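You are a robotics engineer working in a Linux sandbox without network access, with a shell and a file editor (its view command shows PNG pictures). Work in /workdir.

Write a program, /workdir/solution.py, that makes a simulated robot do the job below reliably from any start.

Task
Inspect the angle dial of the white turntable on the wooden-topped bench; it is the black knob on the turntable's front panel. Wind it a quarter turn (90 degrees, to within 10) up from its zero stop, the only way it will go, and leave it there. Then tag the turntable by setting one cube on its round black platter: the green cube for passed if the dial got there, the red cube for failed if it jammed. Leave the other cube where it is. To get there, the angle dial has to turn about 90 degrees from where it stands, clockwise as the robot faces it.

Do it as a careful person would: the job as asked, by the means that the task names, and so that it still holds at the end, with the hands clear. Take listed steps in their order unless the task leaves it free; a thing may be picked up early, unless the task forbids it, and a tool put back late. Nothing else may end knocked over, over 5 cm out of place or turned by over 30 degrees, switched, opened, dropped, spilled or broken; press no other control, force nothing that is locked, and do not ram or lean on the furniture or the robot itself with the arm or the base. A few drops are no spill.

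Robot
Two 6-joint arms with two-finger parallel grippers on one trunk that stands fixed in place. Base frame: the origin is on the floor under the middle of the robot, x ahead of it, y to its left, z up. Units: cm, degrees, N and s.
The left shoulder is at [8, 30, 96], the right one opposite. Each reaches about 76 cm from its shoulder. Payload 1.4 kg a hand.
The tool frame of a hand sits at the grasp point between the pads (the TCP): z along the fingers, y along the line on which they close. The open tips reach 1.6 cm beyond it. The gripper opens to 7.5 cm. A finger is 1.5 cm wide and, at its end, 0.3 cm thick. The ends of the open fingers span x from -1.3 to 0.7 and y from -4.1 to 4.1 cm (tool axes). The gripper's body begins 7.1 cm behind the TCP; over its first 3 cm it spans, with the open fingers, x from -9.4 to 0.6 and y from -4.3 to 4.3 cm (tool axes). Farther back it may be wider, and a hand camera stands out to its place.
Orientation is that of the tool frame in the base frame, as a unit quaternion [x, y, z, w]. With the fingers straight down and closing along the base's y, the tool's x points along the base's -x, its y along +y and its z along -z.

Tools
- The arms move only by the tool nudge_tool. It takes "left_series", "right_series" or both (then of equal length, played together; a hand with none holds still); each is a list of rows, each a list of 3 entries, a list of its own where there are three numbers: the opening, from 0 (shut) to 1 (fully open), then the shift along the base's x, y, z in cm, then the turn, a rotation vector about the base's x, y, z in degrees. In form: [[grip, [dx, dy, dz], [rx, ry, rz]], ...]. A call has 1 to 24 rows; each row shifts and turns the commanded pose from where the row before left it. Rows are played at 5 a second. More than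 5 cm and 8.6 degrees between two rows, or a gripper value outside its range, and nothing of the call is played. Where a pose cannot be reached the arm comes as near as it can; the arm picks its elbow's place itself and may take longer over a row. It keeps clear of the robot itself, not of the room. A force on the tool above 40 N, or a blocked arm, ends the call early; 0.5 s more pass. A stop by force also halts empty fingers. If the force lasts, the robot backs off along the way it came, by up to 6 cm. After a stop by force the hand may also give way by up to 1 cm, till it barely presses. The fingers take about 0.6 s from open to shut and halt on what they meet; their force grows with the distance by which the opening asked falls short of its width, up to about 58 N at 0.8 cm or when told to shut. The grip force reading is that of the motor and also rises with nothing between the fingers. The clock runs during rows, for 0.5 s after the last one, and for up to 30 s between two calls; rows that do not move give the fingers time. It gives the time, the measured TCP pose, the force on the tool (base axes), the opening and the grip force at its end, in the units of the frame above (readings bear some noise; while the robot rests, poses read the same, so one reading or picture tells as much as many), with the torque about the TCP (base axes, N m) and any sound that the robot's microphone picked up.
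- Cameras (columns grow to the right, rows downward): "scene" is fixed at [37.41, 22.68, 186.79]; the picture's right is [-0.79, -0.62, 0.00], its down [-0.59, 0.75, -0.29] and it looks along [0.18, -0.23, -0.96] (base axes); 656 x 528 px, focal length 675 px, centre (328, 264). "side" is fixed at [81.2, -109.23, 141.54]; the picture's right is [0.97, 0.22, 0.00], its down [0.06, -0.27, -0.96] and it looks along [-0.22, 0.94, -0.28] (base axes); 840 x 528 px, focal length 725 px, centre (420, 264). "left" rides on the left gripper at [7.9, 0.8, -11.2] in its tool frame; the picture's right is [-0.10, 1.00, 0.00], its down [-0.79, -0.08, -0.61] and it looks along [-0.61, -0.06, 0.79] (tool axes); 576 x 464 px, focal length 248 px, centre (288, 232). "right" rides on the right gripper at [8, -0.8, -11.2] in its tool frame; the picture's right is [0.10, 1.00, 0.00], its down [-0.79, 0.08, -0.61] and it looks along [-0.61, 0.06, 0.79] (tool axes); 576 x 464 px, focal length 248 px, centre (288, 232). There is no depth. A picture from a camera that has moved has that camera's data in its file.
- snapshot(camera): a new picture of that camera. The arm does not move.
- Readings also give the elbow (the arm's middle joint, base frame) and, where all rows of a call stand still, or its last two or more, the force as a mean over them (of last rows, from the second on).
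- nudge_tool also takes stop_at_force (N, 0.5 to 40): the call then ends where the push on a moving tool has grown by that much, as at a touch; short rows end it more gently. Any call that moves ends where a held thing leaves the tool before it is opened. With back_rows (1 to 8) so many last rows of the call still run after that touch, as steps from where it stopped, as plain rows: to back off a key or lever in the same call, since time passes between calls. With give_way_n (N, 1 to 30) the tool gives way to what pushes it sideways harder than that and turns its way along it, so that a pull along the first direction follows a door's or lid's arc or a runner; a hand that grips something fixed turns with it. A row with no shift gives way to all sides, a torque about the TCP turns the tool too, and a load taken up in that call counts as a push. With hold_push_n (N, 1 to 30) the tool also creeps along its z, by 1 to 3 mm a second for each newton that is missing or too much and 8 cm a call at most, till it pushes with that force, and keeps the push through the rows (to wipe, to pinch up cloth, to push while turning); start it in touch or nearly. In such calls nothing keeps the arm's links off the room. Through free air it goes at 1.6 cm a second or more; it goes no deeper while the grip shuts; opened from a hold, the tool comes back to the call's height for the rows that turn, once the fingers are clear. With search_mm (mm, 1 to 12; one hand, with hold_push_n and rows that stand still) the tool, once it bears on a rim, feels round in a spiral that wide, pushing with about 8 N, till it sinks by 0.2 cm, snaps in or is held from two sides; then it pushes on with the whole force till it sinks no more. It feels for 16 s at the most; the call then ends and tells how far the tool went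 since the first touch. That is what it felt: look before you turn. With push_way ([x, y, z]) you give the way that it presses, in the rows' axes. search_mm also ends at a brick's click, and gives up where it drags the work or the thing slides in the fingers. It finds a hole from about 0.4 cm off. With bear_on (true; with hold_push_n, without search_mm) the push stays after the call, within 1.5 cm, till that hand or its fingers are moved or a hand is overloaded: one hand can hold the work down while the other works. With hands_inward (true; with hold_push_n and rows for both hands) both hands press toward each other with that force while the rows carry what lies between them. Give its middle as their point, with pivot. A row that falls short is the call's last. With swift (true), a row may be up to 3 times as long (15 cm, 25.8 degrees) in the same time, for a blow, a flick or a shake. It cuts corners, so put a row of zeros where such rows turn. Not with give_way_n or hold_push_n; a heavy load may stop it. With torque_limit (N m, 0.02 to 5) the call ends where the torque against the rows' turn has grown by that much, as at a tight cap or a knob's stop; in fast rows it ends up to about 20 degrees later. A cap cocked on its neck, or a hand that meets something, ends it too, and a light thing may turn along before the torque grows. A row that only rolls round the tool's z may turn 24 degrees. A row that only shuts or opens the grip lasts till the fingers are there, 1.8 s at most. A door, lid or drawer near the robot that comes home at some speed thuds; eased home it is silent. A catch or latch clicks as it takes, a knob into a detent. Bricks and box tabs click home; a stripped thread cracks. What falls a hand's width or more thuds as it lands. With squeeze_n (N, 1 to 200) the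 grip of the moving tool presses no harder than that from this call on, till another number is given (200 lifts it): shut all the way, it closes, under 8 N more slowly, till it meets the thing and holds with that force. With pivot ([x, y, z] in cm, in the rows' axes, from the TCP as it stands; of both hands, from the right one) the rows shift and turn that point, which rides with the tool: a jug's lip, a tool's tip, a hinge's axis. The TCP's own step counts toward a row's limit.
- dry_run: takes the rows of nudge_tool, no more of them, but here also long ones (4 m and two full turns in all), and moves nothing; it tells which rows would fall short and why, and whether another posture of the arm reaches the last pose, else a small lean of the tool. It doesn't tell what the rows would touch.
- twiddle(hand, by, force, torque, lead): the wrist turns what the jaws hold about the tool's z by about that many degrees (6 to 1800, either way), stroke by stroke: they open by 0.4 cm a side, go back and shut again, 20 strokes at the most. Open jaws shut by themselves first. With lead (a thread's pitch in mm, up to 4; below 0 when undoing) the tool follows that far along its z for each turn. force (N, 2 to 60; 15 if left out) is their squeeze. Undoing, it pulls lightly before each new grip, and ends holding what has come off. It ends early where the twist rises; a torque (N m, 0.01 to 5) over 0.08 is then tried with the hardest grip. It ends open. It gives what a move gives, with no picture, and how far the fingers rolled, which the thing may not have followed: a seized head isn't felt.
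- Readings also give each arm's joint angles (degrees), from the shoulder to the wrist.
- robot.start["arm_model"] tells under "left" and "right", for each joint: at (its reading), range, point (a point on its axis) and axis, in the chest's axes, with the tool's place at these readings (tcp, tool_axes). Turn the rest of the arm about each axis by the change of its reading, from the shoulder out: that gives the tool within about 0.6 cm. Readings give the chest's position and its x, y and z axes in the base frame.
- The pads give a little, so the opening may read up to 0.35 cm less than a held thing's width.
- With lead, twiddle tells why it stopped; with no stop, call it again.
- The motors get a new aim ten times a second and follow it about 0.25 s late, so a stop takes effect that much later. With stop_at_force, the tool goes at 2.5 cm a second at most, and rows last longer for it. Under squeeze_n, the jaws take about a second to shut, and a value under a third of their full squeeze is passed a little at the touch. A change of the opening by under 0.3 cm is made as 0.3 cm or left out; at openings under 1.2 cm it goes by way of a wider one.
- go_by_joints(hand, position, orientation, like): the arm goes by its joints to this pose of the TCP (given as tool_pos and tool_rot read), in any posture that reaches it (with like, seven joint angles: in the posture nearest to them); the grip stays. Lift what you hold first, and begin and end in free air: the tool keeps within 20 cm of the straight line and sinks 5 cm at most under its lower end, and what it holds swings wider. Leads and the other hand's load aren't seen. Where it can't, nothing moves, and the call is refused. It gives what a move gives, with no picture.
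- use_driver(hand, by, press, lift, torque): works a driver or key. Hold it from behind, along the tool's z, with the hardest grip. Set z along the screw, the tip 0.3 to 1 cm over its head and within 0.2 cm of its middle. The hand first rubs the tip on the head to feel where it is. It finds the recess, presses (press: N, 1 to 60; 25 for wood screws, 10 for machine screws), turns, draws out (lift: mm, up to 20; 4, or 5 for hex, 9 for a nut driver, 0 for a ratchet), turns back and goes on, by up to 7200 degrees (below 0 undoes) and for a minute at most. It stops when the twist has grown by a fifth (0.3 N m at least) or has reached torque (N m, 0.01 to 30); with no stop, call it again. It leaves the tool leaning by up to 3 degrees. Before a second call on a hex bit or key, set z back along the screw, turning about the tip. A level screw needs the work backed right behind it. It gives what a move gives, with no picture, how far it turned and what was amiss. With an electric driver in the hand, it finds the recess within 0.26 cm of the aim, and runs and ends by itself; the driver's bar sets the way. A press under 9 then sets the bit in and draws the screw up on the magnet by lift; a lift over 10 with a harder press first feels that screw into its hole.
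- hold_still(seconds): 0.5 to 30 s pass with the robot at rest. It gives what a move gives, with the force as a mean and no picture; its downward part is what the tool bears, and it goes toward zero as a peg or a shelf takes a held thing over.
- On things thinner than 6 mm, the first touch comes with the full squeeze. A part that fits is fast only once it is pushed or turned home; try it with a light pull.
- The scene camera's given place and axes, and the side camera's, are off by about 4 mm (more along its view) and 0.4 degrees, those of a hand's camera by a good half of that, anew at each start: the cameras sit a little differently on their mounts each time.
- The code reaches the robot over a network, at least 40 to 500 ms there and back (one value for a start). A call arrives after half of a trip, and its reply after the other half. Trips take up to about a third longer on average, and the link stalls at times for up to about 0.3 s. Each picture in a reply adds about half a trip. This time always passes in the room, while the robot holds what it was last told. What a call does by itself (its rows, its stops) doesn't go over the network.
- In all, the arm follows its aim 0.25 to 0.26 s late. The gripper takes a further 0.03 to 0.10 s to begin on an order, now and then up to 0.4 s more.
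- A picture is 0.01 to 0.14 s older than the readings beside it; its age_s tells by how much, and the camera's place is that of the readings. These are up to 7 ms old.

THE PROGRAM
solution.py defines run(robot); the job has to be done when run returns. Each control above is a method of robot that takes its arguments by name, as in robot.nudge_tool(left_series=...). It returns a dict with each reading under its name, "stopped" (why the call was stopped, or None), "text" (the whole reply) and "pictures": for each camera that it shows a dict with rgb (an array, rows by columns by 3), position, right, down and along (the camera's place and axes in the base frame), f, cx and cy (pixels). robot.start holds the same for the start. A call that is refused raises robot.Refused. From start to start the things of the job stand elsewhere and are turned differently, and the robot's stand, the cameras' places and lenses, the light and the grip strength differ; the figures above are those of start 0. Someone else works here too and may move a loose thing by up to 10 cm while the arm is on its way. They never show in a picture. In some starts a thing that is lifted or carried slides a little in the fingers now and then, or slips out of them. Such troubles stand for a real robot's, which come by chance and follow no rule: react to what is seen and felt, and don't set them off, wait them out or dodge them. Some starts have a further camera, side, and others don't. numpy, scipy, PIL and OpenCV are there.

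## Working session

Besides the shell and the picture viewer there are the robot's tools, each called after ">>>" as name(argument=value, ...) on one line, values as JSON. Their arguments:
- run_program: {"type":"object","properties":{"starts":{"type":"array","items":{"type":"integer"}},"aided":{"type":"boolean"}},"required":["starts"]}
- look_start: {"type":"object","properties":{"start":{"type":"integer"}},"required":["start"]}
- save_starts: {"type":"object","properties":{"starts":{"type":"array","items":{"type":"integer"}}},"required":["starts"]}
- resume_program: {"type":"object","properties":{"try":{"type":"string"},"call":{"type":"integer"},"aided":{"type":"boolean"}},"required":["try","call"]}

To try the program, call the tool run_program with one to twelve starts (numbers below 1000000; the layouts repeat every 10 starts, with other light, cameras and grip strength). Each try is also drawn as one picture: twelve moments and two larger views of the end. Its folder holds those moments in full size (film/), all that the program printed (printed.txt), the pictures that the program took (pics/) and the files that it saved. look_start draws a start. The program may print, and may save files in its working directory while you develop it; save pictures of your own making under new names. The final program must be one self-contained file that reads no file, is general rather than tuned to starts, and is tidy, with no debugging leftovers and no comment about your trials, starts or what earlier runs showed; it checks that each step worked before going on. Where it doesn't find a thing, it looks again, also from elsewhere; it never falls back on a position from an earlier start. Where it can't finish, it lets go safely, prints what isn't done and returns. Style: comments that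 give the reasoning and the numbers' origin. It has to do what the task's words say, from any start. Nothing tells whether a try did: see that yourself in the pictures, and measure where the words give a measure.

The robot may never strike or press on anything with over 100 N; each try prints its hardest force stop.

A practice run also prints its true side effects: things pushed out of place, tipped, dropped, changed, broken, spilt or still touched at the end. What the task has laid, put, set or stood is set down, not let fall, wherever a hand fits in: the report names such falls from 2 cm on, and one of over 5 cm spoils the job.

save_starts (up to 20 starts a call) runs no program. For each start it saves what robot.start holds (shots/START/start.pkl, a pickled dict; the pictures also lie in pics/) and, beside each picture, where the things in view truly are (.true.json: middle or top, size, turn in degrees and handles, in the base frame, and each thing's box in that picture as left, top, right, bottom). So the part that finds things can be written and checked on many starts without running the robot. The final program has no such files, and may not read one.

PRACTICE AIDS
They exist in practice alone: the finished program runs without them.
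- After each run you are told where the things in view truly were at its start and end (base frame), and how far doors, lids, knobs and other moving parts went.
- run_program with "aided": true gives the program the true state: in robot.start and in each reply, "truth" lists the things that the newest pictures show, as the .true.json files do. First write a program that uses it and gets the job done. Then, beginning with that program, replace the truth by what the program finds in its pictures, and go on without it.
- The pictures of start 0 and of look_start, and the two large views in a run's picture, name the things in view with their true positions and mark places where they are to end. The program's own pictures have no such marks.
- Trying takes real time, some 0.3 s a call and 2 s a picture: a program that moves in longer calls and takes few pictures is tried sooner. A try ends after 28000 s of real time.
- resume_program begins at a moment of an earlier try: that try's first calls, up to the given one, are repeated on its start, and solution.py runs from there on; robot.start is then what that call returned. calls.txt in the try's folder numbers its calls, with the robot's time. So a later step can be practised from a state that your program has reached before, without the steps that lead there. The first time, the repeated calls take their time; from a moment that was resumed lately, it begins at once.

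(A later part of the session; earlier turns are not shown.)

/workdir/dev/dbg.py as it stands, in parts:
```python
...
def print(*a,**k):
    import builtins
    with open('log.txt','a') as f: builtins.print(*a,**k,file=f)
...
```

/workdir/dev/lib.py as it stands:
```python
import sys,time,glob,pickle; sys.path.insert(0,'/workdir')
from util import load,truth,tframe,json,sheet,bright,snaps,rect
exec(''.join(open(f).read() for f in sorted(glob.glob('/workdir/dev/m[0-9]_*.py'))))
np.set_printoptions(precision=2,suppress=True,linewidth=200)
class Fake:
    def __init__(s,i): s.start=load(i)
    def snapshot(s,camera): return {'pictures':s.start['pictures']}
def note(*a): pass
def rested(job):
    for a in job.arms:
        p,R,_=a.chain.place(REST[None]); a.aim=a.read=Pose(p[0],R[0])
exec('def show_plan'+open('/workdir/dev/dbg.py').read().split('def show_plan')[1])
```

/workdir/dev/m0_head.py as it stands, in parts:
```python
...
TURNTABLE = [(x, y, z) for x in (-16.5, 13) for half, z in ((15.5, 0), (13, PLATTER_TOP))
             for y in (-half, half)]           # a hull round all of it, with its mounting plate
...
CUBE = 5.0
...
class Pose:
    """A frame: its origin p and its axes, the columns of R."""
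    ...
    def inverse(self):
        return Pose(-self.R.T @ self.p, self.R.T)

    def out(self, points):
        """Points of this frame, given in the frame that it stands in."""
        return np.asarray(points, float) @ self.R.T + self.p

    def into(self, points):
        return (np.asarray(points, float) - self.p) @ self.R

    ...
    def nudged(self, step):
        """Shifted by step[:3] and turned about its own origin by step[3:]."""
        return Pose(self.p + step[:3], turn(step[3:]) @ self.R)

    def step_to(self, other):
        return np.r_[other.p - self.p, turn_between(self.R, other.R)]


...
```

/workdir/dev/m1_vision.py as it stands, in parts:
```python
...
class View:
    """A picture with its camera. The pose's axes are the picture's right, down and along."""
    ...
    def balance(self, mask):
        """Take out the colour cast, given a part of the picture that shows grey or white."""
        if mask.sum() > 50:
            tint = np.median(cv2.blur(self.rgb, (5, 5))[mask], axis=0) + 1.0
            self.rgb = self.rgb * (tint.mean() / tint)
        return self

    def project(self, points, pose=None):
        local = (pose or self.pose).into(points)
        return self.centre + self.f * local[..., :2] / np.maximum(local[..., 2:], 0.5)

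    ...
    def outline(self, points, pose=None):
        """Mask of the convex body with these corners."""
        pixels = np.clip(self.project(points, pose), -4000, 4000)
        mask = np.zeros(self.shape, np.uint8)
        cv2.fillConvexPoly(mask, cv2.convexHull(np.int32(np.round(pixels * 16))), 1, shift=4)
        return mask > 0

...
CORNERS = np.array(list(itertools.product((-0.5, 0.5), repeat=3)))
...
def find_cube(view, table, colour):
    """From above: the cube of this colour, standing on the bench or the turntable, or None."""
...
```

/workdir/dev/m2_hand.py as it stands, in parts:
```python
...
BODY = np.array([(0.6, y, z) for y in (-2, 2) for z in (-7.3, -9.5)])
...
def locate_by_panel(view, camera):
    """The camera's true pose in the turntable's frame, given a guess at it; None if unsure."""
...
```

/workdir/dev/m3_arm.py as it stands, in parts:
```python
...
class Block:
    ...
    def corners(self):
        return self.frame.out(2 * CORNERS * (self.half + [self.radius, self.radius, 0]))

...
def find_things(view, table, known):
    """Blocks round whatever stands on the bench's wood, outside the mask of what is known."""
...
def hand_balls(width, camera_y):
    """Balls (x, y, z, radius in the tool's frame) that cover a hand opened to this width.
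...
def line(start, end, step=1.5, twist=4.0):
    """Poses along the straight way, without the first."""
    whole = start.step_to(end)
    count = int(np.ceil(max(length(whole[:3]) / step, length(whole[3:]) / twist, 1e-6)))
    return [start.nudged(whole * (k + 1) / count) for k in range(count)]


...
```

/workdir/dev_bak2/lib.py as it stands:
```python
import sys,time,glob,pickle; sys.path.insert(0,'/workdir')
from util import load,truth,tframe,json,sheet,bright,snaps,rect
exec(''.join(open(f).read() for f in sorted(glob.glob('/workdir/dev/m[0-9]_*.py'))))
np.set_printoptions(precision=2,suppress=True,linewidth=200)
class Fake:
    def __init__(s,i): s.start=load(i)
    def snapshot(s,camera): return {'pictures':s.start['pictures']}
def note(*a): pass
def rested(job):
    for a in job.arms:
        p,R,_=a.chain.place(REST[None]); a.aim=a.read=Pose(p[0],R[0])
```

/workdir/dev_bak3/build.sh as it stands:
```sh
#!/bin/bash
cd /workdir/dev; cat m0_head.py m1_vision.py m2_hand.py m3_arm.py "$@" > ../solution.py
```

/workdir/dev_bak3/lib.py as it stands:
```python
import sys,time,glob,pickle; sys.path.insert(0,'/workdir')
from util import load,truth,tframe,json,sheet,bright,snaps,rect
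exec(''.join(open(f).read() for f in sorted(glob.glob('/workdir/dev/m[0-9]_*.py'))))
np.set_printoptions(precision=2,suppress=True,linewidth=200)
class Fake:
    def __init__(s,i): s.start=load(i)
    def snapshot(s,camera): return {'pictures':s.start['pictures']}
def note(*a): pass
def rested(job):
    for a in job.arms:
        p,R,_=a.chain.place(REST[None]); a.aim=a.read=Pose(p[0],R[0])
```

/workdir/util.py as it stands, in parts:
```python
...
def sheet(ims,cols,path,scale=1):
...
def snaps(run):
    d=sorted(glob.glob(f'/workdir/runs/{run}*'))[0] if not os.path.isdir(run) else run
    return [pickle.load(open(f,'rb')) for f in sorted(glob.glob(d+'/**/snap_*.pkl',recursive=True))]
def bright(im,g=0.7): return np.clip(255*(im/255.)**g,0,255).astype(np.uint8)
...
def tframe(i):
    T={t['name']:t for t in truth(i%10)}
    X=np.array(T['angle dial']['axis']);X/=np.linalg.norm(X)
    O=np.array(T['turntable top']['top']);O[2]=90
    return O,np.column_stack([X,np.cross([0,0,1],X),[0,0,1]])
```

```bash
cd /workdir && for d in $(ls -d runs/* | tail -6); do echo == $d; grep -E "DROP|DONE|FAILED|true|survey|stopped|Start|plan|lookout|not seen|released" $d/log.txt | sed -n '/DROP/,$p' | sed -E "s/ +/ /g; s/err \[[^]]*\] //; s/lead \[[^]]*\] //; s/array//g; s/'red': .*//" | cut -c1-150; done
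```

```text
== runs/027_start1000
DROP at 12.5 [ -7.32 -10.03 15.24]
Starting over with the cube, as test drop.
 true [([68.5, -21.5, 92.5], -9.0, 90), ([58.8, -26.0, 92.5], -180.0, 0)]
 survey ['red'] {'green': (([-12.66, -17.22, 2.5 ]), 20), 
 true [([68.5, -21.5, 92.5], -9.0, 90), ([58.8, -26.0, 92.5], -180.0, 0)]
 survey ['red'] {'green': (([-12.66, -17.22, 2.5 ]), 20), 
 43.7 r lookout [ -6.31 -27.26 2.5 ] p [ 34.06 -19.83 114.9 ] F [ 0. -0.3 -0.2] w 7.47 0.2 ([58.8, -26.0, 92.5], -180.0, 0)
plan right cost 94.3 cube [ -6.31 -27.26 2.5 ] yaw -8 pitch 32>19>16 w 7.5 shift [4. 2.] place [-5.55 -2.98 11.5 ] slack [60, 21, 29]
 true [([68.5, -21.5, 92.5], -9.0, 90), ([58.8, -26.0, 92.5], -180.0, 0)]
 survey [] {'green': (([ -6.31, -27.26, 2.5 ]), -9), 
 113.0 r released p [ 68.78 3.08 102.29] F [-3.3 -1.5 -1. ] w 7.47 0.0 ([70.7, 3.4, 100.8], 28.0, 90)
 true [([70.7, 3.4, 100.8], 28.0, 90), ([58.8, -26.0, 92.5], -180.0, 0)]
 survey ['green', 'red'] {'green': (([-4.02, -2.64, 10.8 ]), 28), 
DONE
== runs/027_start1001
DROP at 11.3 [ -4. -10.32 15.26]
Starting over with the cube, as test drop.
 true [([27.6, -64.1, 92.5], -159.0, 90), ([19.7, -68.0, 92.5], 135.0, 0)]
 survey ['green', 'red'] {'green': (([-10.05, -26.99, 2.5 ]), 8), 
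plan right cost 0.0 cube [-10.05 -26.99 2.5 ] yaw -37 pitch 40>40>40 w 7.5 shift [0. 0.] place [-0.75 -0.27 11.5 ] slack [47, 48, 48]
 true [([27.6, -64.1, 92.5], -159.0, 90), ([19.7, -68.0, 92.5], 135.0, 0)]
 survey ['red'] {'green': (([-10.05, -26.99, 2.5 ]), 8), 
 73.8 r released p [ 53.94 -52.44 100. ] F [ 0.3 -1.3 -1.6] w 7.46 0.0 ([54.5, -53.2, 100.8], 73.0, 90)
 true [([54.5, -53.2, 100.8], 73.0, 90), ([19.7, -68.0, 92.5], 135.0, 0)]
 survey ['green', 'red'] {'green': (([ 1.36, -0.16, 10.8 ]), -27), 
DONE
== runs/027_start1002
DROP at 15.0 [ -6.33 -13.31 15.01]
Starting over with the cube, as test drop.
 true [([58.6, -27.7, 92.5], -47.0, 90), ([51.9, -27.0, 92.5], -180.0, 0)]
 survey ['green', 'red'] {'green': (([ -6.33, -28.74, 2.5 ]), 35), 
plan right cost 50.3 cube [ -6.33 -28.74 2.5 ] yaw -31 pitch 48>43>32 w 7.5 shift [2. 2.] place [-2.48 -1.3 11.5 ] slack [35, 28, 39]
 true [([58.6, -27.7, 92.5], -47.0, 90), ([51.9, -27.0, 92.5], -180.0, 0)]
 survey [] {'green': (([ -6.33, -28.74, 2.5 ]), 35), 
 69.1 r cube not seen p [ 56.4 -25.74 98.09] F [3.3 1.9 2.6] w 7.48 0.1 ([58.6, -27.7, 92.5], -47.0, 90)
 true [([58.6, -27.7, 92.5], -47.0, 90), ([51.9, -27.0, 92.5], -180.0, 0)]
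 survey [] {'green': (([ -6.33, -28.74, 2.5 ]), 35), 
 72.4 r cube not seen p [ 57.07 -26.36 95.55] F [-0.8 -0.5 0.9] w 7.48 0.1 ([58.6, -27.7, 92.5], -47.0, 90)
 true [([58.6, -27.7, 92.5], -47.0, 90), ([51.9, -27.0, 92.5], -180.0, 0)]
 survey [] {'green': (([ -6.33, -28.74, 2.5 ]), 35), 
 76.1 r cube not seen p [ 57.76 -26.88 93.63] F [-3.4 -0.6 3.5] w 7.48 0.2 ([58.6, -27.7, 92.5], -47.0, 90)
 true [([58.6, -27.7, 92.5], -47.0, 90), ([51.9, -27.0, 92.5], -180.0, 0)]
 survey [] {'green': (([ -6.33, -28.74, 2.5 ]), 35), 
 108.5 r released p [ 60.62 -0.47 101.51] F [1.4 1.5 0.9] w 7.5 0.1 ([63.1, 0.4, 100.8], 21.0, 90)
 true [([63.1, 0.4, 100.8], 21.0, 90), ([52.2, -26.1, 92.5], -171.0, 0)]
 survey ['green', 'red'] {'green': (([-1.72, -0.64, 10.8 ]), 27), 
DONE
== runs/027_start1004
DROP at 11.3 [-4.97 -9.91 15.35]
Starting over with the cube, as test drop.
 true [([60.0, -27.6, 92.5], -146.0, 180), ([52.0, -27.7, 92.5], -180.0, 0)]
 survey ['green', 'red'] {'green': (([ -4.67, -28.7 , 2.5 ]), 34), 
plan right cost 53.1 cube [ -4.67 -28.7 2.5 ] yaw 10 pitch 40>40>32 w 7.5 shift [-0. 4.] place [-2.03 -1.07 11.5 ] slack [64, 30, 40]
 true [([60.0, -27.6, 92.5], -146.0, 180), ([52.0, -27.7, 92.5], -180.0, 0)]
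 survey ['green', 'red'] {'green': (([ -4.7 , -28.67, 2.5 ]), 34), 
 52.0 r cube not seen p [ 56.12 -28.8 97.57] F [-1.8 0.4 -1. ] w 7.45 0.1 ([60.0, -27.6, 92.5], -146.0, 180)
 true [([60.0, -27.6, 92.5], -146.0, 180), ([52.0, -27.7, 92.5], -180.0, 0)]
 survey ['red'] {'green': (([ -4.7 , -28.67, 2.5 ]), 34), 
 53.8 r cube not seen p [ 57.38 -28.65 95.41] F [-7. -0.5 -1.2] w 7.45 0.0 ([60.0, -27.6, 92.5], -146.0, 180)
 true [([60.0, -27.6, 92.5], -146.0, 180), ([52.0, -27.7, 92.5], -180.0, 0)]
 survey ['red'] {'green': (([ -4.7 , -28.67, 2.5 ]), 34), 
 55.7 r cube not seen p [ 58.69 -28.53 93.47] F [-2.1 0.1 1.2] w 7.45 0.0 ([60.0, -27.6, 92.5], -146.0, 180)
 true [([60.0, -27.6, 92.5], -146.0, 180), ([52.0, -27.7, 92.5], -180.0, 0)]
 survey ['red'] {'green': (([ -4.7 , -28.67, 2.5 ]), 34), 
 74.8 r released p [ 62.43 -0.54 103.5 ] F [-6.8 -3.6 -2.3] w 7.45 0.1 
 true []
 survey ['green', 'red'] {'green': (([-0.28, -0.86, 10.8 ]), 29), 
DONE
== runs/027_start1005
DROP at 12.5 [ -4.14 -11.65 15.21]
Starting over with the cube, as test drop.
 true [([12.9, -73.9, 92.5], 37.0, 90), ([19.4, -56.2, 92.5], 135.0, 0)]
 survey ['red'] {'green': (([ -7.44, -20.01, 2.5 ]), 8), 
 true [([12.9, -73.9, 92.5], 37.0, 90), ([19.4, -56.2, 92.5], 135.0, 0)]
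 survey ['red'] {'green': (([ -7.44, -20.01, 2.5 ]), 8), 
 51.5 r lookout None p [ 31.02 -46.58 114.41] F [-2.6 1.9 -4.1] w 7.46 0.0 ([19.4, -56.2, 92.5], 135.0, 0)
 56.0 r lookout [ -8.3 -48.99 2.5 ] p [ 15.48 -58.68 114.96] F [ 1. 1.5 -2.5] w 7.46 0.1 ([19.4, -56.2, 92.5], 135.0, 0)
plan right cost 50.3 cube [ -8.3 -48.99 2.5 ] yaw -19 pitch 56>56>48 w 7.5 shift [-0. 2.] place [-0.71 -0.37 11.5 ] slack [35, 29, 29]
 true [([12.9, -73.9, 92.5], 37.0, 90), ([19.4, -56.2, 92.5], 135.0, 0)]
 survey ['red'] {'green': (([ -8.3 , -48.99, 2.5 ]), 38), 
 145.9 r released p [ 52.75 -45.19 101.54] F [-1.2 -0.2 0.3] w 7.46 0.1 ([53.9, -45.6, 100.8], 71.0, 90)
 true [([53.9, -45.6, 100.8], 71.0, 90), ([19.4, -56.2, 92.5], 135.0, 0)]
 survey ['green', 'red'] {'green': (([ 0.56, -0.15, 10.8 ]), -20), 
DONE
== runs/027_start1013
DROP at 10.3 [-6.74 -7.47 14.85]
Starting over with the cube, as test drop.
 true [([68.3, -1.5, 100.8], 103.0, 0), ([58.8, -26.0, 92.5], -180.0, 0)]
 survey ['green', 'red'] {'green': (([-6.42, -7.62, 10.8 ]), 12), 
plan right cost 21.3 cube [-6.42 -7.62 10.8 ] yaw 12 pitch 12>12>12 w 7.5 shift [0. 0.] place [-5.19 -2.56 11.5 ] slack [54, 26, 30]
 true [([68.3, -1.5, 100.8], 103.0, 0), ([58.8, -26.0, 92.5], -180.0, 0)]
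 survey ['green', 'red'] {'green': (([-6.43, -7.61, 10.8 ]), 12), 
 52.3 r cube not seen p [ 65.49 -1.86 102.04] F [-10.7 -5.1 -1.9] w 7.47 0.0 ([68.3, -1.5, 100.8], 103.0, 0)
 true [([68.3, -1.5, 100.8], 103.0, 0), ([58.8, -26.0, 92.5], -180.0, 0)]
 survey ['red'] {'green': (([-6.43, -7.61, 10.8 ]), 12), 
 55.1 r cube not seen p [ 67.69 -1.37 100.65] F [-6.5 -2.5 -1.1] w 7.47 0.0 ([68.3, -1.5, 100.8], 103.0, 0)
 true [([68.3, -1.5, 100.8], 103.0, 0), ([58.8, -26.0, 92.5], -180.0, 0)]
 survey ['red'] {'green': (([-6.43, -7.61, 10.8 ]), 12), 
 72.6 r released p [ 69.61 3.83 101.1 ] F [-5.7 -5. -1.5] w 7.46 0.2 ([70.2, 3.2, 100.8], 107.0, 0)
 true [([70.2, 3.2, 100.8], 107.0, 0), ([58.8, -26.0, 92.5], -180.0, 0)]
 survey ['green', 'red'] {'green': (([-4.54, -2.93, 10.8 ]), 16), 
DONE
```

```bash
cd /workdir && python3 -c "
from util import *
ims=[]
for r in ('1000','1005'):
    S=[s for s in snaps('runs/027_start'+r) if s['cam']=='scene']; ims.append(bright(S[3]['rgb']))
for r in ('1002','1013'):
    S=[s for s in snaps('runs/027_start'+r) if s['cam']=='right']
    ims.append(bright(S[7]['rgb'])[::-1,::-1])
sheet(ims,2,'v/a.png',0.85)"
```

```text
(no output)
```

View /workdir/v/a.png

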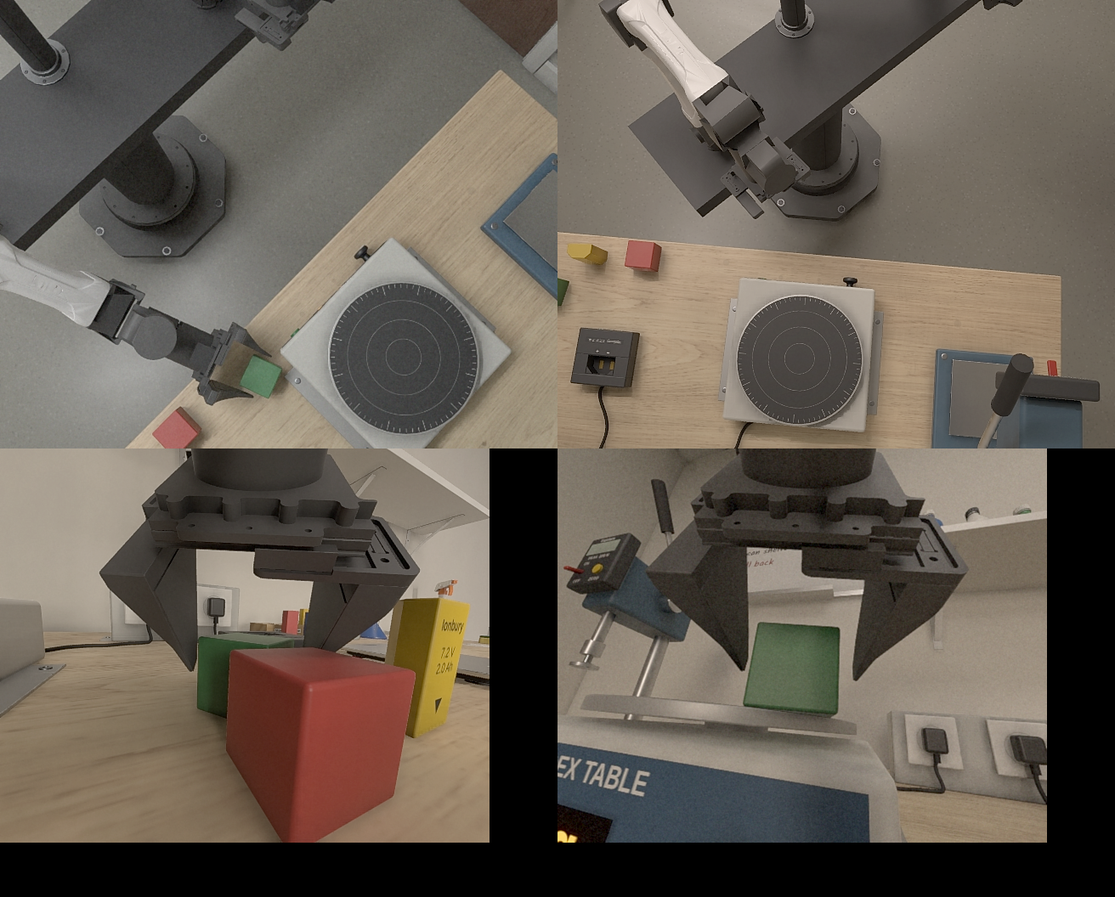

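```bash
cd /workdir && cat > dev/t_look4.py <<'EOF'
exec(open('/workdir/dev/lib.py').read())
ims=[]
def hv(s):
    v=View(s); rd=s['read']; side=s['cam']
    tool=Pose(rd[side+'_tool_pos'],Rotation.from_quat(rd[side+'_tool_rot']).as_matrix())
    mount=tool.inverse()@v.pose
    v.balance(v.outline(BODY,mount)); return v,tool,mount
cases=[]
for run,st in (('018_start100',100),('018_start101',101),('018_start107',107),('027_start1005',1005),('027_start1000',1000)):
    O,R=tframe(st); T0=Pose(O,R); err=np.zeros(6)
    for s in snaps('runs/'+run):
        if s['cam']!='right' or s['read']['right_tool_pos'][2]<113: continue
        v,tool,mount=hv(s); v.pose=tool.nudged(err)@mount
        c=locate_by_panel(v,T0.inverse()@v.pose)
        if c: err=tool.step_to(T0@c@mount.inverse()); v.pose=T0@c
        cubes=[find_cube(v,T0,col) for col in ('green','red')]
        if not any(cubes): continue
        hand=hand_balls(7.5,0); known=v.outline(hand[hand[:,3]==0,:3],mount)|v.outline(T0.out(TURNTABLE))
        known=ndimage.binary_dilation(known,iterations=6)
        for cu in cubes:
            if cu: known|=v.outline(cu.out(CORNERS*(CUBE+0.8)))
        th=find_things(v,T0,known)
        im=bright(s['rgb']).copy(); im[known]=im[known]//2
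        for b in th:
            P=v.project(b.corners())
            for i,j in itertools.combinations(range(8),2):
                if abs(CORNERS[i]-CORNERS[j]).sum()==1: cv2.line(im,tuple(map(int,P[i])),tuple(map(int,P[j])),(255,0,255),1)
        print(run,c is not None,[(T0.into(b.frame.p).round().tolist(),b.half.round(1).tolist()) for b in th])
        if not ims or abs(ims[-1][::-1,::-1].astype(int)-im).mean()>8: ims.append(im[::-1,::-1])
print(len(ims))
sheet([i[180:] for i in ims[:9]],3,'v/a.png',0.8)
EOF
python3 dev/t_look4.py | cut -c1-330
```

```text
018_start100 True [([-10.0, -43.0, 2.0], [3.3, 7.6, 2.5]), ([-2.0, -63.0, 2.0], [7.2, 9.8, 2.5]), ([4.0, -36.0, 2.0], [5.2, 5.5, 2.5]), ([-12.0, -43.0, 4.0], [3.0, 4.5, 4.5]), ([-5.0, -62.0, 4.0], [5.8, 6.8, 4.5]), ([4.0, -36.0, 4.0], [5.2, 5.5, 4.5])]
018_start100 False [([-1.0, -38.0, 2.0], [16.2, 6.3, 2.5]), ([0.0, -64.0, 2.0], [7.0, 10.5, 2.5]), ([-5.0, -39.0, 4.0], [12.4, 5.3, 4.5]), ([0.0, -64.0, 4.0], [7.0, 10.5, 4.5])]
018_start100 True [([-10.0, -45.0, 2.0], [3.3, 8.3, 2.5]), ([6.0, -37.0, 2.0], [5.5, 7.0, 2.5]), ([-12.0, -44.0, 4.0], [3.0, 5.4, 4.5]), ([2.0, -36.0, 4.0], [4.8, 3.5, 4.5])]
   KNOBLESS [0.75 0.57 0.3 ] [-0.15 -0.26  0.48  0.32  3.63 -0.69]
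   KNOBLESS [0.96 0.52 0.17] [ 0.37  0.52 -0.52  2.25  0.11  0.03]
018_start101 True [([-8.0, -35.0, 2.0], [0.9, 1.7, 2.5]), ([4.0, -37.0, 2.0], [6.8, 6.0, 2.5]), ([2.0, -37.0, 4.0], [3.9, 6.6, 4.5])]
018_start107 False [([-9.0, -42.0, 2.0], [3.6, 6.5, 2.5]), ([2.0, -62.0, 2.0], [7.0, 10.2, 2.5]), ([9.0, -34.0, 2.0], [7.3, 5.2, 2.5]), ([10.0, -56.0, 2.0], [1.5, 2.8, 2.5]), ([-11.0, -42.0, 4.0], [3.2, 4.2, 4.5]), ([-1.0, -59.0, 4.0], [6.8, 4.9, 4.5]), ([9.0, -34.0, 4.0], [5.0, 7.2, 4.5])]
018_start107 False [([-10.0, -41.0, 2.0], [6.5, 3.3, 2.5]), ([4.0, -62.0, 2.0], [8.0, 12.5, 2.5]), ([7.0, -34.0, 2.0], [7.1, 5.5, 2.5]), ([-12.0, -42.0, 4.0], [3.0, 4.2, 4.5]), ([4.0, -62.0, 4.0], [8.0, 12.5, 4.5]), ([4.0, -35.0, 4.0], [4.8, 3.8, 4.5])]
018_start107 True [([-12.0, -45.0, 2.0], [3.3, 7.0, 2.5]), ([5.0, -37.0, 2.0], [5.2, 6.2, 2.5]), ([-12.0, -45.0, 4.0], [2.8, 7.2, 4.5]), ([2.0, -36.0, 4.0], [4.5, 3.5, 4.5])]
   KNOBLESS [0.96 0.74 0.07] [ 0.65 -0.7  -0.49  0.52  0.86  1.99]
   KNOBLESS [0.96 0.76 0.07] [ 0.02 -0.01 -0.02  0.05  0.01  0.02]
027_start1005 False [([-13.0, -44.0, 2.0], [3.0, 4.2, 2.5]), ([-2.0, -62.0, 2.0], [10.2, 7.3, 2.5]), ([4.0, -36.0, 2.0], [5.2, 6.2, 2.5]), ([-13.0, -44.0, 4.0], [2.8, 4.2, 4.5]), ([-4.0, -60.0, 4.0], [8.2, 5.1, 4.5]), ([2.0, -36.0, 4.0], [4.2, 4.5, 4.5])]
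027_start1005 False [([-13.0, -44.0, 2.0], [3.0, 4.2, 2.5]), ([-2.0, -62.0, 2.0], [10.2, 7.3, 2.5]), ([4.0, -36.0, 2.0], [5.2, 6.2, 2.5]), ([-13.0, -44.0, 4.0], [2.8, 4.2, 4.5]), ([-4.0, -60.0, 4.0], [8.2, 5.1, 4.5]), ([2.0, -36.0, 4.0], [4.5, 4.0, 4.5])]
027_start1000 True [([-10.0, -44.0, 2.0], [3.3, 7.8, 2.5]), ([2.0, -59.0, 2.0], [6.2, 12.3, 2.5]), ([6.0, -36.0, 2.0], [7.2, 5.2, 2.5]), ([-13.0, -43.0, 4.0], [3.0, 4.9, 4.5]), ([1.0, -61.0, 4.0], [4.5, 12.3, 4.5]), ([2.0, -36.0, 4.0], [4.8, 3.5, 4.5])]
027_start1000 True [([-10.0, -44.0, 2.0], [3.3, 7.8, 2.5]), ([2.0, -59.0, 2.0], [6.1, 12.3, 2.5]), ([6.0, -36.0, 2.0], [5.2, 7.2, 2.5]), ([-13.0, -43.0, 4.0], [3.0, 4.9, 4.5]), ([1.0, -61.0, 4.0], [4.5, 12.3, 4.5]), ([2.0, -36.0, 4.0], [4.8, 3.8, 4.5])]
9
```

View /workdir/v/a.png

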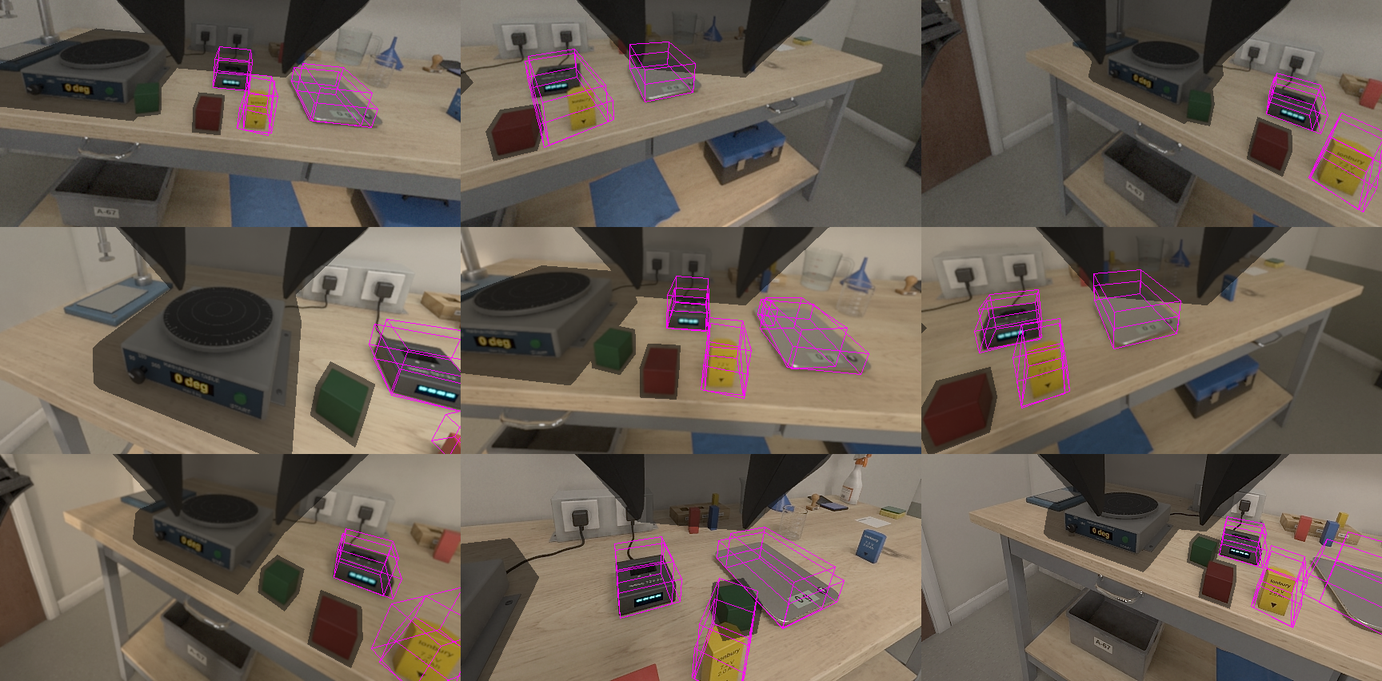

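```bash
cd /workdir; cat dev/build.sh; wc -l dev/m*.py; cat dev/m0_head.py dev/m1_vision.py
```

```text
#!/bin/bash
# build.sh extras... : debug build;  build.sh (no args): final build
cd /workdir/dev
if [ $# -eq 0 ]; then cat m[0-9]_*.py | grep -vE '^\s*note\(|#DBG$' > ../solution.py
else cat m[0-9]_*.py dbg.py "$@" > ../solution.py; fi
python3 -m py_compile ../solution.py
  103 dev/m0_head.py
  270 dev/m1_vision.py
  112 dev/m2_hand.py
  351 dev/m3_arm.py
  302 dev/m4_job.py
  219 dev/m5_cube.py
   15 dev/m6_run.py
 1372 total
"""Inspect the turntable's angle dial, then tag the turntable with a cube.

Units are cm, degrees, N and s.
"""
import collections
import itertools

import cv2
import numpy as np
from scipy import ndimage
from scipy.optimize import least_squares
from scipy.spatial.transform import Rotation

# The turntable, measured in rectified pictures. Its frame has the origin on the bench top
# under the platter's axis, x from the front panel to the back, y to the left and z up.
PLATTER_RADIUS, PLATTER_TOP = 10.8, 8.3
HOUSING = ((-13.6, 11.5), (-12.5, 12.5), (0.0, 6.8))
PLATE = ((-10.2, 8.5), (-15.0, 15.0), (0.0, 0.3))      # the mounting plate under the housing
PANEL_X = -13.6
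PANEL = ((-11.8, 11.8), (0.9, 6.3))            # the blue field: y and z
DISPLAY = ((-4.82, 2.65), (2.25, 4.62))        # the black window in it
KNOB = np.array([-15.2, 7.8, 3.1])             # middle of the knob's head
KNOB_RADIUS, KNOB_FACE_X = 1.38, -15.65
BUTTON = np.array([-13.8, -8.7, 3.8])
TURNTABLE = [(x, y, z) for x in (-16.5, 13) for half, z in ((15.5, 0), (13, PLATTER_TOP))
             for y in (-half, half)]           # a hull round all of it, with its mounting plate
EDGE_X = -20.0                                 # it is screwed down this far behind the bench's edge
WORK = ((EDGE_X, 16.0), (-70.0, 22.0))         # behind this part of the bench and left of it, tall things stand
TALLEST = 9.0                                  # within it, no loose thing is higher
CUBE = 5.0

UP = np.array([0.0, 0.0, 1.0])


class Trouble(Exception):
    """A step that did not work out."""


# ---------------------------------------------------------------- geometry

def turn(vector):
    """Rotation matrix of a rotation vector in degrees."""
    return Rotation.from_rotvec(vector, degrees=True).as_matrix()


def turn_between(start, end):
    """Rotation vector, in degrees, that takes one set of axes to another."""
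    return Rotation.from_matrix(end @ start.T).as_rotvec(degrees=True)


def heading(vector):
    return float(np.degrees(np.arctan2(vector[1], vector[0])))


def wrap(angle, period=360.0):
    return (angle + period / 2) % period - period / 2


def length(vector):
    return np.linalg.norm(vector, axis=-1)


def unit(vector):
    return vector / (length(vector)[..., None] + 1e-12)


class Pose:
    """A frame: its origin p and its axes, the columns of R."""

    def __init__(self, p=(0, 0, 0), R=np.eye(3)):
        self.p, self.R = np.array(p, float), np.array(R, float)

    def __matmul__(self, other):
        return Pose(self.p + self.R @ other.p, self.R @ other.R)

    def inverse(self):
        return Pose(-self.R.T @ self.p, self.R.T)

    def out(self, points):
        """Points of this frame, given in the frame that it stands in."""
        return np.asarray(points, float) @ self.R.T + self.p

    def into(self, points):
        return (np.asarray(points, float) - self.p) @ self.R

    def shifted(self, shift):
        return Pose(self.p + shift, self.R)

    def nudged(self, step):
        """Shifted by step[:3] and turned about its own origin by step[3:]."""
        return Pose(self.p + step[:3], turn(step[3:]) @ self.R)

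    def step_to(self, other):
        return np.r_[other.p - self.p, turn_between(self.R, other.R)]


def upright(p, yaw):
    return Pose(p, turn(yaw * UP))


def hand_axes(yaw, pitch):
    """Tool axes for level jaws whose fingers point along yaw and dip by pitch."""
    return turn(yaw * UP) @ turn([0, 90.0 + pitch, 0])


# ---------------------------------------------------------------- pictures

class View:
    """A picture with its camera. The pose's axes are the picture's right, down and along."""

    def __init__(self, picture):
        self.rgb = np.asarray(picture["rgb"], np.float32)
        axes = np.column_stack([picture[k] for k in ("right", "down", "along")])
        self.pose = Pose(picture["position"], Rotation.from_matrix(axes).as_matrix())
        self.f = picture["f"]
        self.centre = np.array([picture["cx"], picture["cy"]]) - 0.5   # as an array index
        self.shape = self.rgb.shape[:2]
        self.grey = self.rgb.mean(axis=2)

    def balance(self, mask):
        """Take out the colour cast, given a part of the picture that shows grey or white."""
        if mask.sum() > 50:
            tint = np.median(cv2.blur(self.rgb, (5, 5))[mask], axis=0) + 1.0
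            self.rgb = self.rgb * (tint.mean() / tint)
        return self

    def project(self, points, pose=None):
        local = (pose or self.pose).into(points)
        return self.centre + self.f * local[..., :2] / np.maximum(local[..., 2:], 0.5)

    def ray(self, pixel):
        return self.pose.R @ unit(np.r_[(np.asarray(pixel) - self.centre) / self.f, 1.0])

    def at_height(self, pixel, z):
        ray = self.ray(pixel)
        return self.pose.p + ray * (z - self.pose.p[2]) / ray[2]

    def holds(self, pixels, border=1.0):
        return np.all((pixels >= border) & (pixels <= np.array(self.shape[::-1]) - 1 - border), axis=-1)

    def outline(self, points, pose=None):
        """Mask of the convex body with these corners."""
        pixels = np.clip(self.project(points, pose), -4000, 4000)
        mask = np.zeros(self.shape, np.uint8)
        cv2.fillConvexPoly(mask, cv2.convexHull(np.int32(np.round(pixels * 16))), 1, shift=4)
        return mask > 0

    def colour(self, name):
        """An image that is above 0 on this paint, and linear in the channels so that edges stay put.

        The cubes have about 1.7 (green) and 3 (red) times as much of their own colour as of any
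        other, the panel 1.6 times as much blue as red. The wood, the reddest thing besides, has
        up to 1.4. The factors lie in between, and the 3 keeps the grain of black things out.
        """
        red, green, blue = cv2.GaussianBlur(self.rgb, (0, 0), 0.7).transpose(2, 0, 1)
        return {"red": red - 1.7 * green, "green": green - 1.15 * np.maximum(red, blue),
                "blue": blue - 1.25 * red}[name] - 3.0


def sample(image, pixels, order=1):
    return ndimage.map_coordinates(image, [pixels[..., 1], pixels[..., 0]], order=order, mode="nearest")


def find_edges(view, image, pose, points, tangents, outward, reach, least):
    """Seek, across each model edge, the steepest rise of the image in the outward direction.

    Gives the pixels found, the edges' normals in the picture, and which rise by at least `least`.
    """
    pixels = view.project(points, pose)
    normals = unit(view.project(points + 0.01 * tangents, pose) - pixels)[:, ::-1] * [1, -1]
    normals *= np.sign(np.sum((view.project(points + 0.01 * outward, pose) - pixels) * normals, axis=1))[:, None]
    offsets = np.arange(-reach - 1.0, reach + 1.01, 0.25)
    probes = pixels[:, None] + offsets[None, :, None] * normals[:, None]
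    sideways = normals[:, None, ::-1] * [1, -1]
    profile = sum(sample(image, probes + k * sideways) for k in (-1, 0, 1)) / 3
    rise = ndimage.gaussian_filter1d(profile[:, 8:] - profile[:, :-8], 2.0, axis=1)   # over 2 pixels
    best = rise.argmax(axis=1)
    found = pixels + offsets[4:-4][best][:, None] * normals
    good = (rise.max(axis=1) > least) & (best > 0) & (best < rise.shape[1] - 1) & view.holds(found, 2)
    return found, normals, good


def fit_edges(view, pose_of, guess, spread, edges_of, reaches):
    """Move the camera until the model's edges lie on the picture's.

    pose_of(x) is the camera in the model's frame, and x stays near the guess within `spread`.
    edges_of(pose) lists (image, least rise, points, tangents, outward directions).
    Gives x and, for each entry of that list, the share of its points that lie on an edge.
    """
    x = guess = np.array(guess, float)
    for reach in reaches:
        pose = pose_of(x)
        groups = edges_of(pose)
        hits = [find_edges(view, image, pose, *edge, reach, least) for image, least, *edge in groups]
        found, normals, good = (np.concatenate(part) for part in zip(*hits))
        points = np.concatenate([group[2] for group in groups])
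        if good.sum() < 12:
            return x, np.zeros(len(groups))

        def misses(x):
            return np.sum((view.project(points, pose_of(x)) - found) * normals, axis=1)

        # Cauchy weights let hidden or mistaken edge points drop out.
        for scale in np.array([1.0, 0.6, 0.35, 0.25]) * reach:
            weight = good / np.sqrt(1 + (misses(x) / scale) ** 2)
            x = least_squares(lambda x: np.r_[weight * misses(x), (x - guess) / spread], x, max_nfev=4).x
    on_edge = np.split(good & (abs(misses(x)) < 1.2), np.cumsum([len(group[2]) for group in groups])[:-1])
    return x, np.array([part.mean() if len(part) else 0.0 for part in on_edge])


def circle(centre, radius, first, second, count):
    """Points, tangents and outward directions of a circle in the plane of two axes."""
    angles = np.linspace(0, 2 * np.pi, count, endpoint=False)[:, None]
    outward = np.cos(angles) * first + np.sin(angles) * second
    return centre + radius * outward, np.cos(angles) * second - np.sin(angles) * first, outward


def plan_grid(frame, xs, ys, z):
    x, y = np.meshgrid(xs, ys, indexing="ij")
    return frame.out(np.stack([x, y, np.full_like(x, z)], axis=-1))


# ---------------------------------------------------------------- the turntable from afar

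def find_turntable(view, work_height, least=0.45):
    """The turntable's frame from a picture taken from above, or None.

    At least that share of the platter's rim must be borne out by the picture.
    """
    # On any level plane the platter shows as a dark circle with a light surround. Its size there
    # tells its height: radii of 9 to 13 cm cover about 17 cm above and below the plane.
    cell = 0.5
    xs, ys = np.arange(-40.0, 120.0, cell), np.arange(-110.0, 110.0, cell)
    grid = plan_grid(Pose(), xs, ys, work_height)
    pixels = view.project(grid)
    shade = np.log(cv2.GaussianBlur(view.grey, (0, 0), 0.8) + 6.0)     # the 6 calms the grain in black
    plan = np.where(view.holds(pixels), sample(shade, pixels), np.nan)
    ring = circle(0, 1, np.array([1, 0]), np.array([0, 1]), 36)[2]
    best = (0.0, None, None)
    for radius in np.arange(9.0, 13.1, 0.5):
        score = 0
        for way in ring:
            outside, inside = (np.roll(plan, -np.rint(way * r / cell).astype(int), (0, 1))
                               for r in (radius + 0.5, radius - 0.7))
            score = score + np.nan_to_num(np.clip(outside - inside, -0.8, 0.8)) / len(ring)
        peak = np.unravel_index(score.argmax(), score.shape)
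        if score[peak] > best[0]:
            best = (score[peak], grid[peak], radius)
    score, middle, radius = best
    if score < 0.35:
        return None
    middle = view.pose.p + (middle - view.pose.p) * PLATTER_RADIUS / radius
    rim = circle(np.zeros(3), PLATTER_RADIUS, *np.eye(3)[:2], 120)
    # Capping the brightness keeps the edge of the platter's shadow from passing for its rim.
    black = np.median(view.grey[view.outline(middle + 0.9 * rim[0])])
    capped = np.minimum(cv2.medianBlur(view.grey, 3), 2.0 * black)
    middle, share = fit_edges(view, lambda x: view.pose.shifted(-x), middle, 10.0,
                              lambda pose: [(capped, 0.2 * black, *rim)], (7, 4, 3, 2))
    if share[0] < least:
        return None

    # The housing's edges run two ways, at right angles: the commonest edge direction around the
    # platter gives the yaw but for quarter turns.
    steps = np.arange(-19.0, 19.0, 0.15)
    around = plan_grid(Pose(middle - PLATTER_TOP * UP), steps, steps, HOUSING[2][1])
    pixels = view.project(around)
    dx, dy = (ndimage.gaussian_filter(sample(shade, pixels), 1.5, order=o) for o in ((1, 0), (0, 1)))
    clear = view.holds(pixels, 6) & (length(around[..., :2] - middle[:2]) > PLATTER_RADIUS + 1.8)
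    votes = np.histogram(np.degrees(np.arctan2(dy, dx))[clear] % 90, 360, (0, 90),
                         weights=np.minimum(np.hypot(dx, dy), 0.08)[clear] ** 2)[0]
    yaw = (ndimage.gaussian_filter1d(votes, 6, mode="wrap").argmax() + 0.5) / 4

    # The robot, whose stand reaches 16 cm ahead, is in front of the bench's edge. Where that
    # leaves two ways round, the dark knob tells the front.
    frames = [upright(middle - PLATTER_TOP * UP, yaw + k * 90) for k in range(4)]
    frames = [frame for frame in frames if frame.into([0, 0, 0])[0] < EDGE_X - 16]
    head = circle(KNOB, 0.7, *np.eye(3)[1:], 8)[0]
    return min(frames, key=lambda frame: sample(shade, view.project(frame.out(head))).mean(), default=None)


# ---------------------------------------------------------------- cubes

CORNERS = np.array(list(itertools.product((-0.5, 0.5), repeat=3)))


def cube_edges(image, camera):
    """The outline of a cube for a camera in the cube's frame, in the form that fit_edges takes."""
    half = CUBE / 2
    faces = [sign * axis for axis in np.eye(3) for sign in (1, -1)]
    points, tangents, outward = [], [], []
    for seen, hidden in itertools.product(faces, faces):
        if seen @ hidden == 0 and camera.p @ seen > half >= camera.p @ hidden:
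            tangent, middle = np.cross(seen, hidden), (seen + hidden) * (half - 0.07)   # rounded edges
            count = 1 + int(16 * length(np.cross(tangent, unit(camera.p - middle))))
            along = ((np.arange(count)[:, None] + 0.5) / count - 0.5) * 0.84 * CUBE
            points.append(middle + along * tangent)
            tangents.append(np.tile(tangent, (len(along), 1)))
            outward.append(np.tile(seen + hidden, (len(along), 1)))
    return [(image, 4.0, *map(np.concatenate, (points, tangents, outward)))]


def patches(mask, least):
    count, labels, stats, centres = cv2.connectedComponentsWithStats(mask.astype(np.uint8))
    return [(labels == k, centres[k]) for k in range(1, count) if stats[k, cv2.CC_STAT_AREA] >= least]


def share_of(part, whole):
    return (part & whole).sum() / max(whole.sum(), 1)


def support_height(table, point):
    """Height of what a cube with its middle over this point stands on."""
    x, y, _ = table.into(point)
    if np.hypot(x, y) < PLATTER_RADIUS:
        return table.p[2] + PLATTER_TOP
    if HOUSING[0][0] < x < HOUSING[0][1] and HOUSING[1][0] < y < HOUSING[1][1]:
        return table.p[2] + HOUSING[2][1]
    return table.p[2]


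def fit_cube(view, paint, patch, guess, spread, reaches):
    """The cube's pose near the guess that best explains this patch, and how well (0: not at all)."""
    x, share = fit_edges(view, lambda x: guess.nudged(x).inverse() @ view.pose, np.zeros(6), np.array(spread),
                         lambda pose: cube_edges(-paint, pose), reaches)
    cube = guess.nudged(x)
    outline = view.outline(cube.out(CORNERS * CUBE))
    # Shaded or hidden faces may miss the colour, but hardly any of it may lie outside the outline.
    return share[0] * (share_of(outline, patch) > 0.92 and share_of(patch, outline) > 0.5), cube


def find_cube(view, table, colour):
    """From above: the cube of this colour, standing on the bench or the turntable, or None."""
    paint = view.colour(colour)
    best = (0.6, None)
    for patch, pixel in patches(paint > 0, 60):
        for level in table.p[2] + np.array([0.0, HOUSING[2][1], PLATTER_TOP]):
            middle = view.at_height(pixel, level + CUBE / 2)
            if abs(support_height(table, middle) - level) > 0.1 or not in_reach(table, middle):
                continue
            if not 0.3 < patch.sum() / (1 + view.outline(middle + CORNERS * CUBE).sum()) < 2.0:
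                continue
            for yaw in (0, 30, 60):
                # The height is left a little free, so that the outline's size does not bend the yaw.
                share, cube = fit_cube(view, paint, patch, upright(middle, yaw), (3, 3, 1, 0.1, 0.1, 30), (7, 4, 3, 2))
                if share > best[0] and abs(cube.p[2] - middle[2]) < 5:
                    best = (share, upright(view.at_height(view.project(cube.p), middle[2]), heading(cube.R[:, 0])))
    return best[1]


def in_reach(table, point):
    """Whether this point is over the part of the bench where the job's things can be."""
    x, y, _ = table.into(point)
    return EDGE_X - 1 < x < WORK[0][1] and WORK[1][0] < y < WORK[1][1]


def sight_cube(view, colour, guess, within):
    """From a hand: the cube of this colour within so many cm of the guess, or None.

    Its known size tells how far away it is, so this needs no trust in the hand's height.
    """
    paint = view.colour(colour)
    best = (0.6, None)
    for patch, pixel in patches(paint > 0, 300):
        sized = Pose(view.pose.p + 20 * view.ray(pixel), guess.R)
        for _ in range(2):
            scale = np.sqrt(view.outline(sized.out(CORNERS * CUBE)).sum() / patch.sum())
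            sized = Pose(view.pose.p + scale * (sized.p - view.pose.p), guess.R)
        for start in (guess, sized):
            if length(start.p - guess.p) < within + 3:
                share, cube = fit_cube(view, paint, patch, start, (2, 2, 2, 1.5, 1.5, 4), (14, 8, 4, 3, 2))
                if share > best[0] and length(cube.p - guess.p) < within:
                    best = (share, cube)
    return best[1]
```

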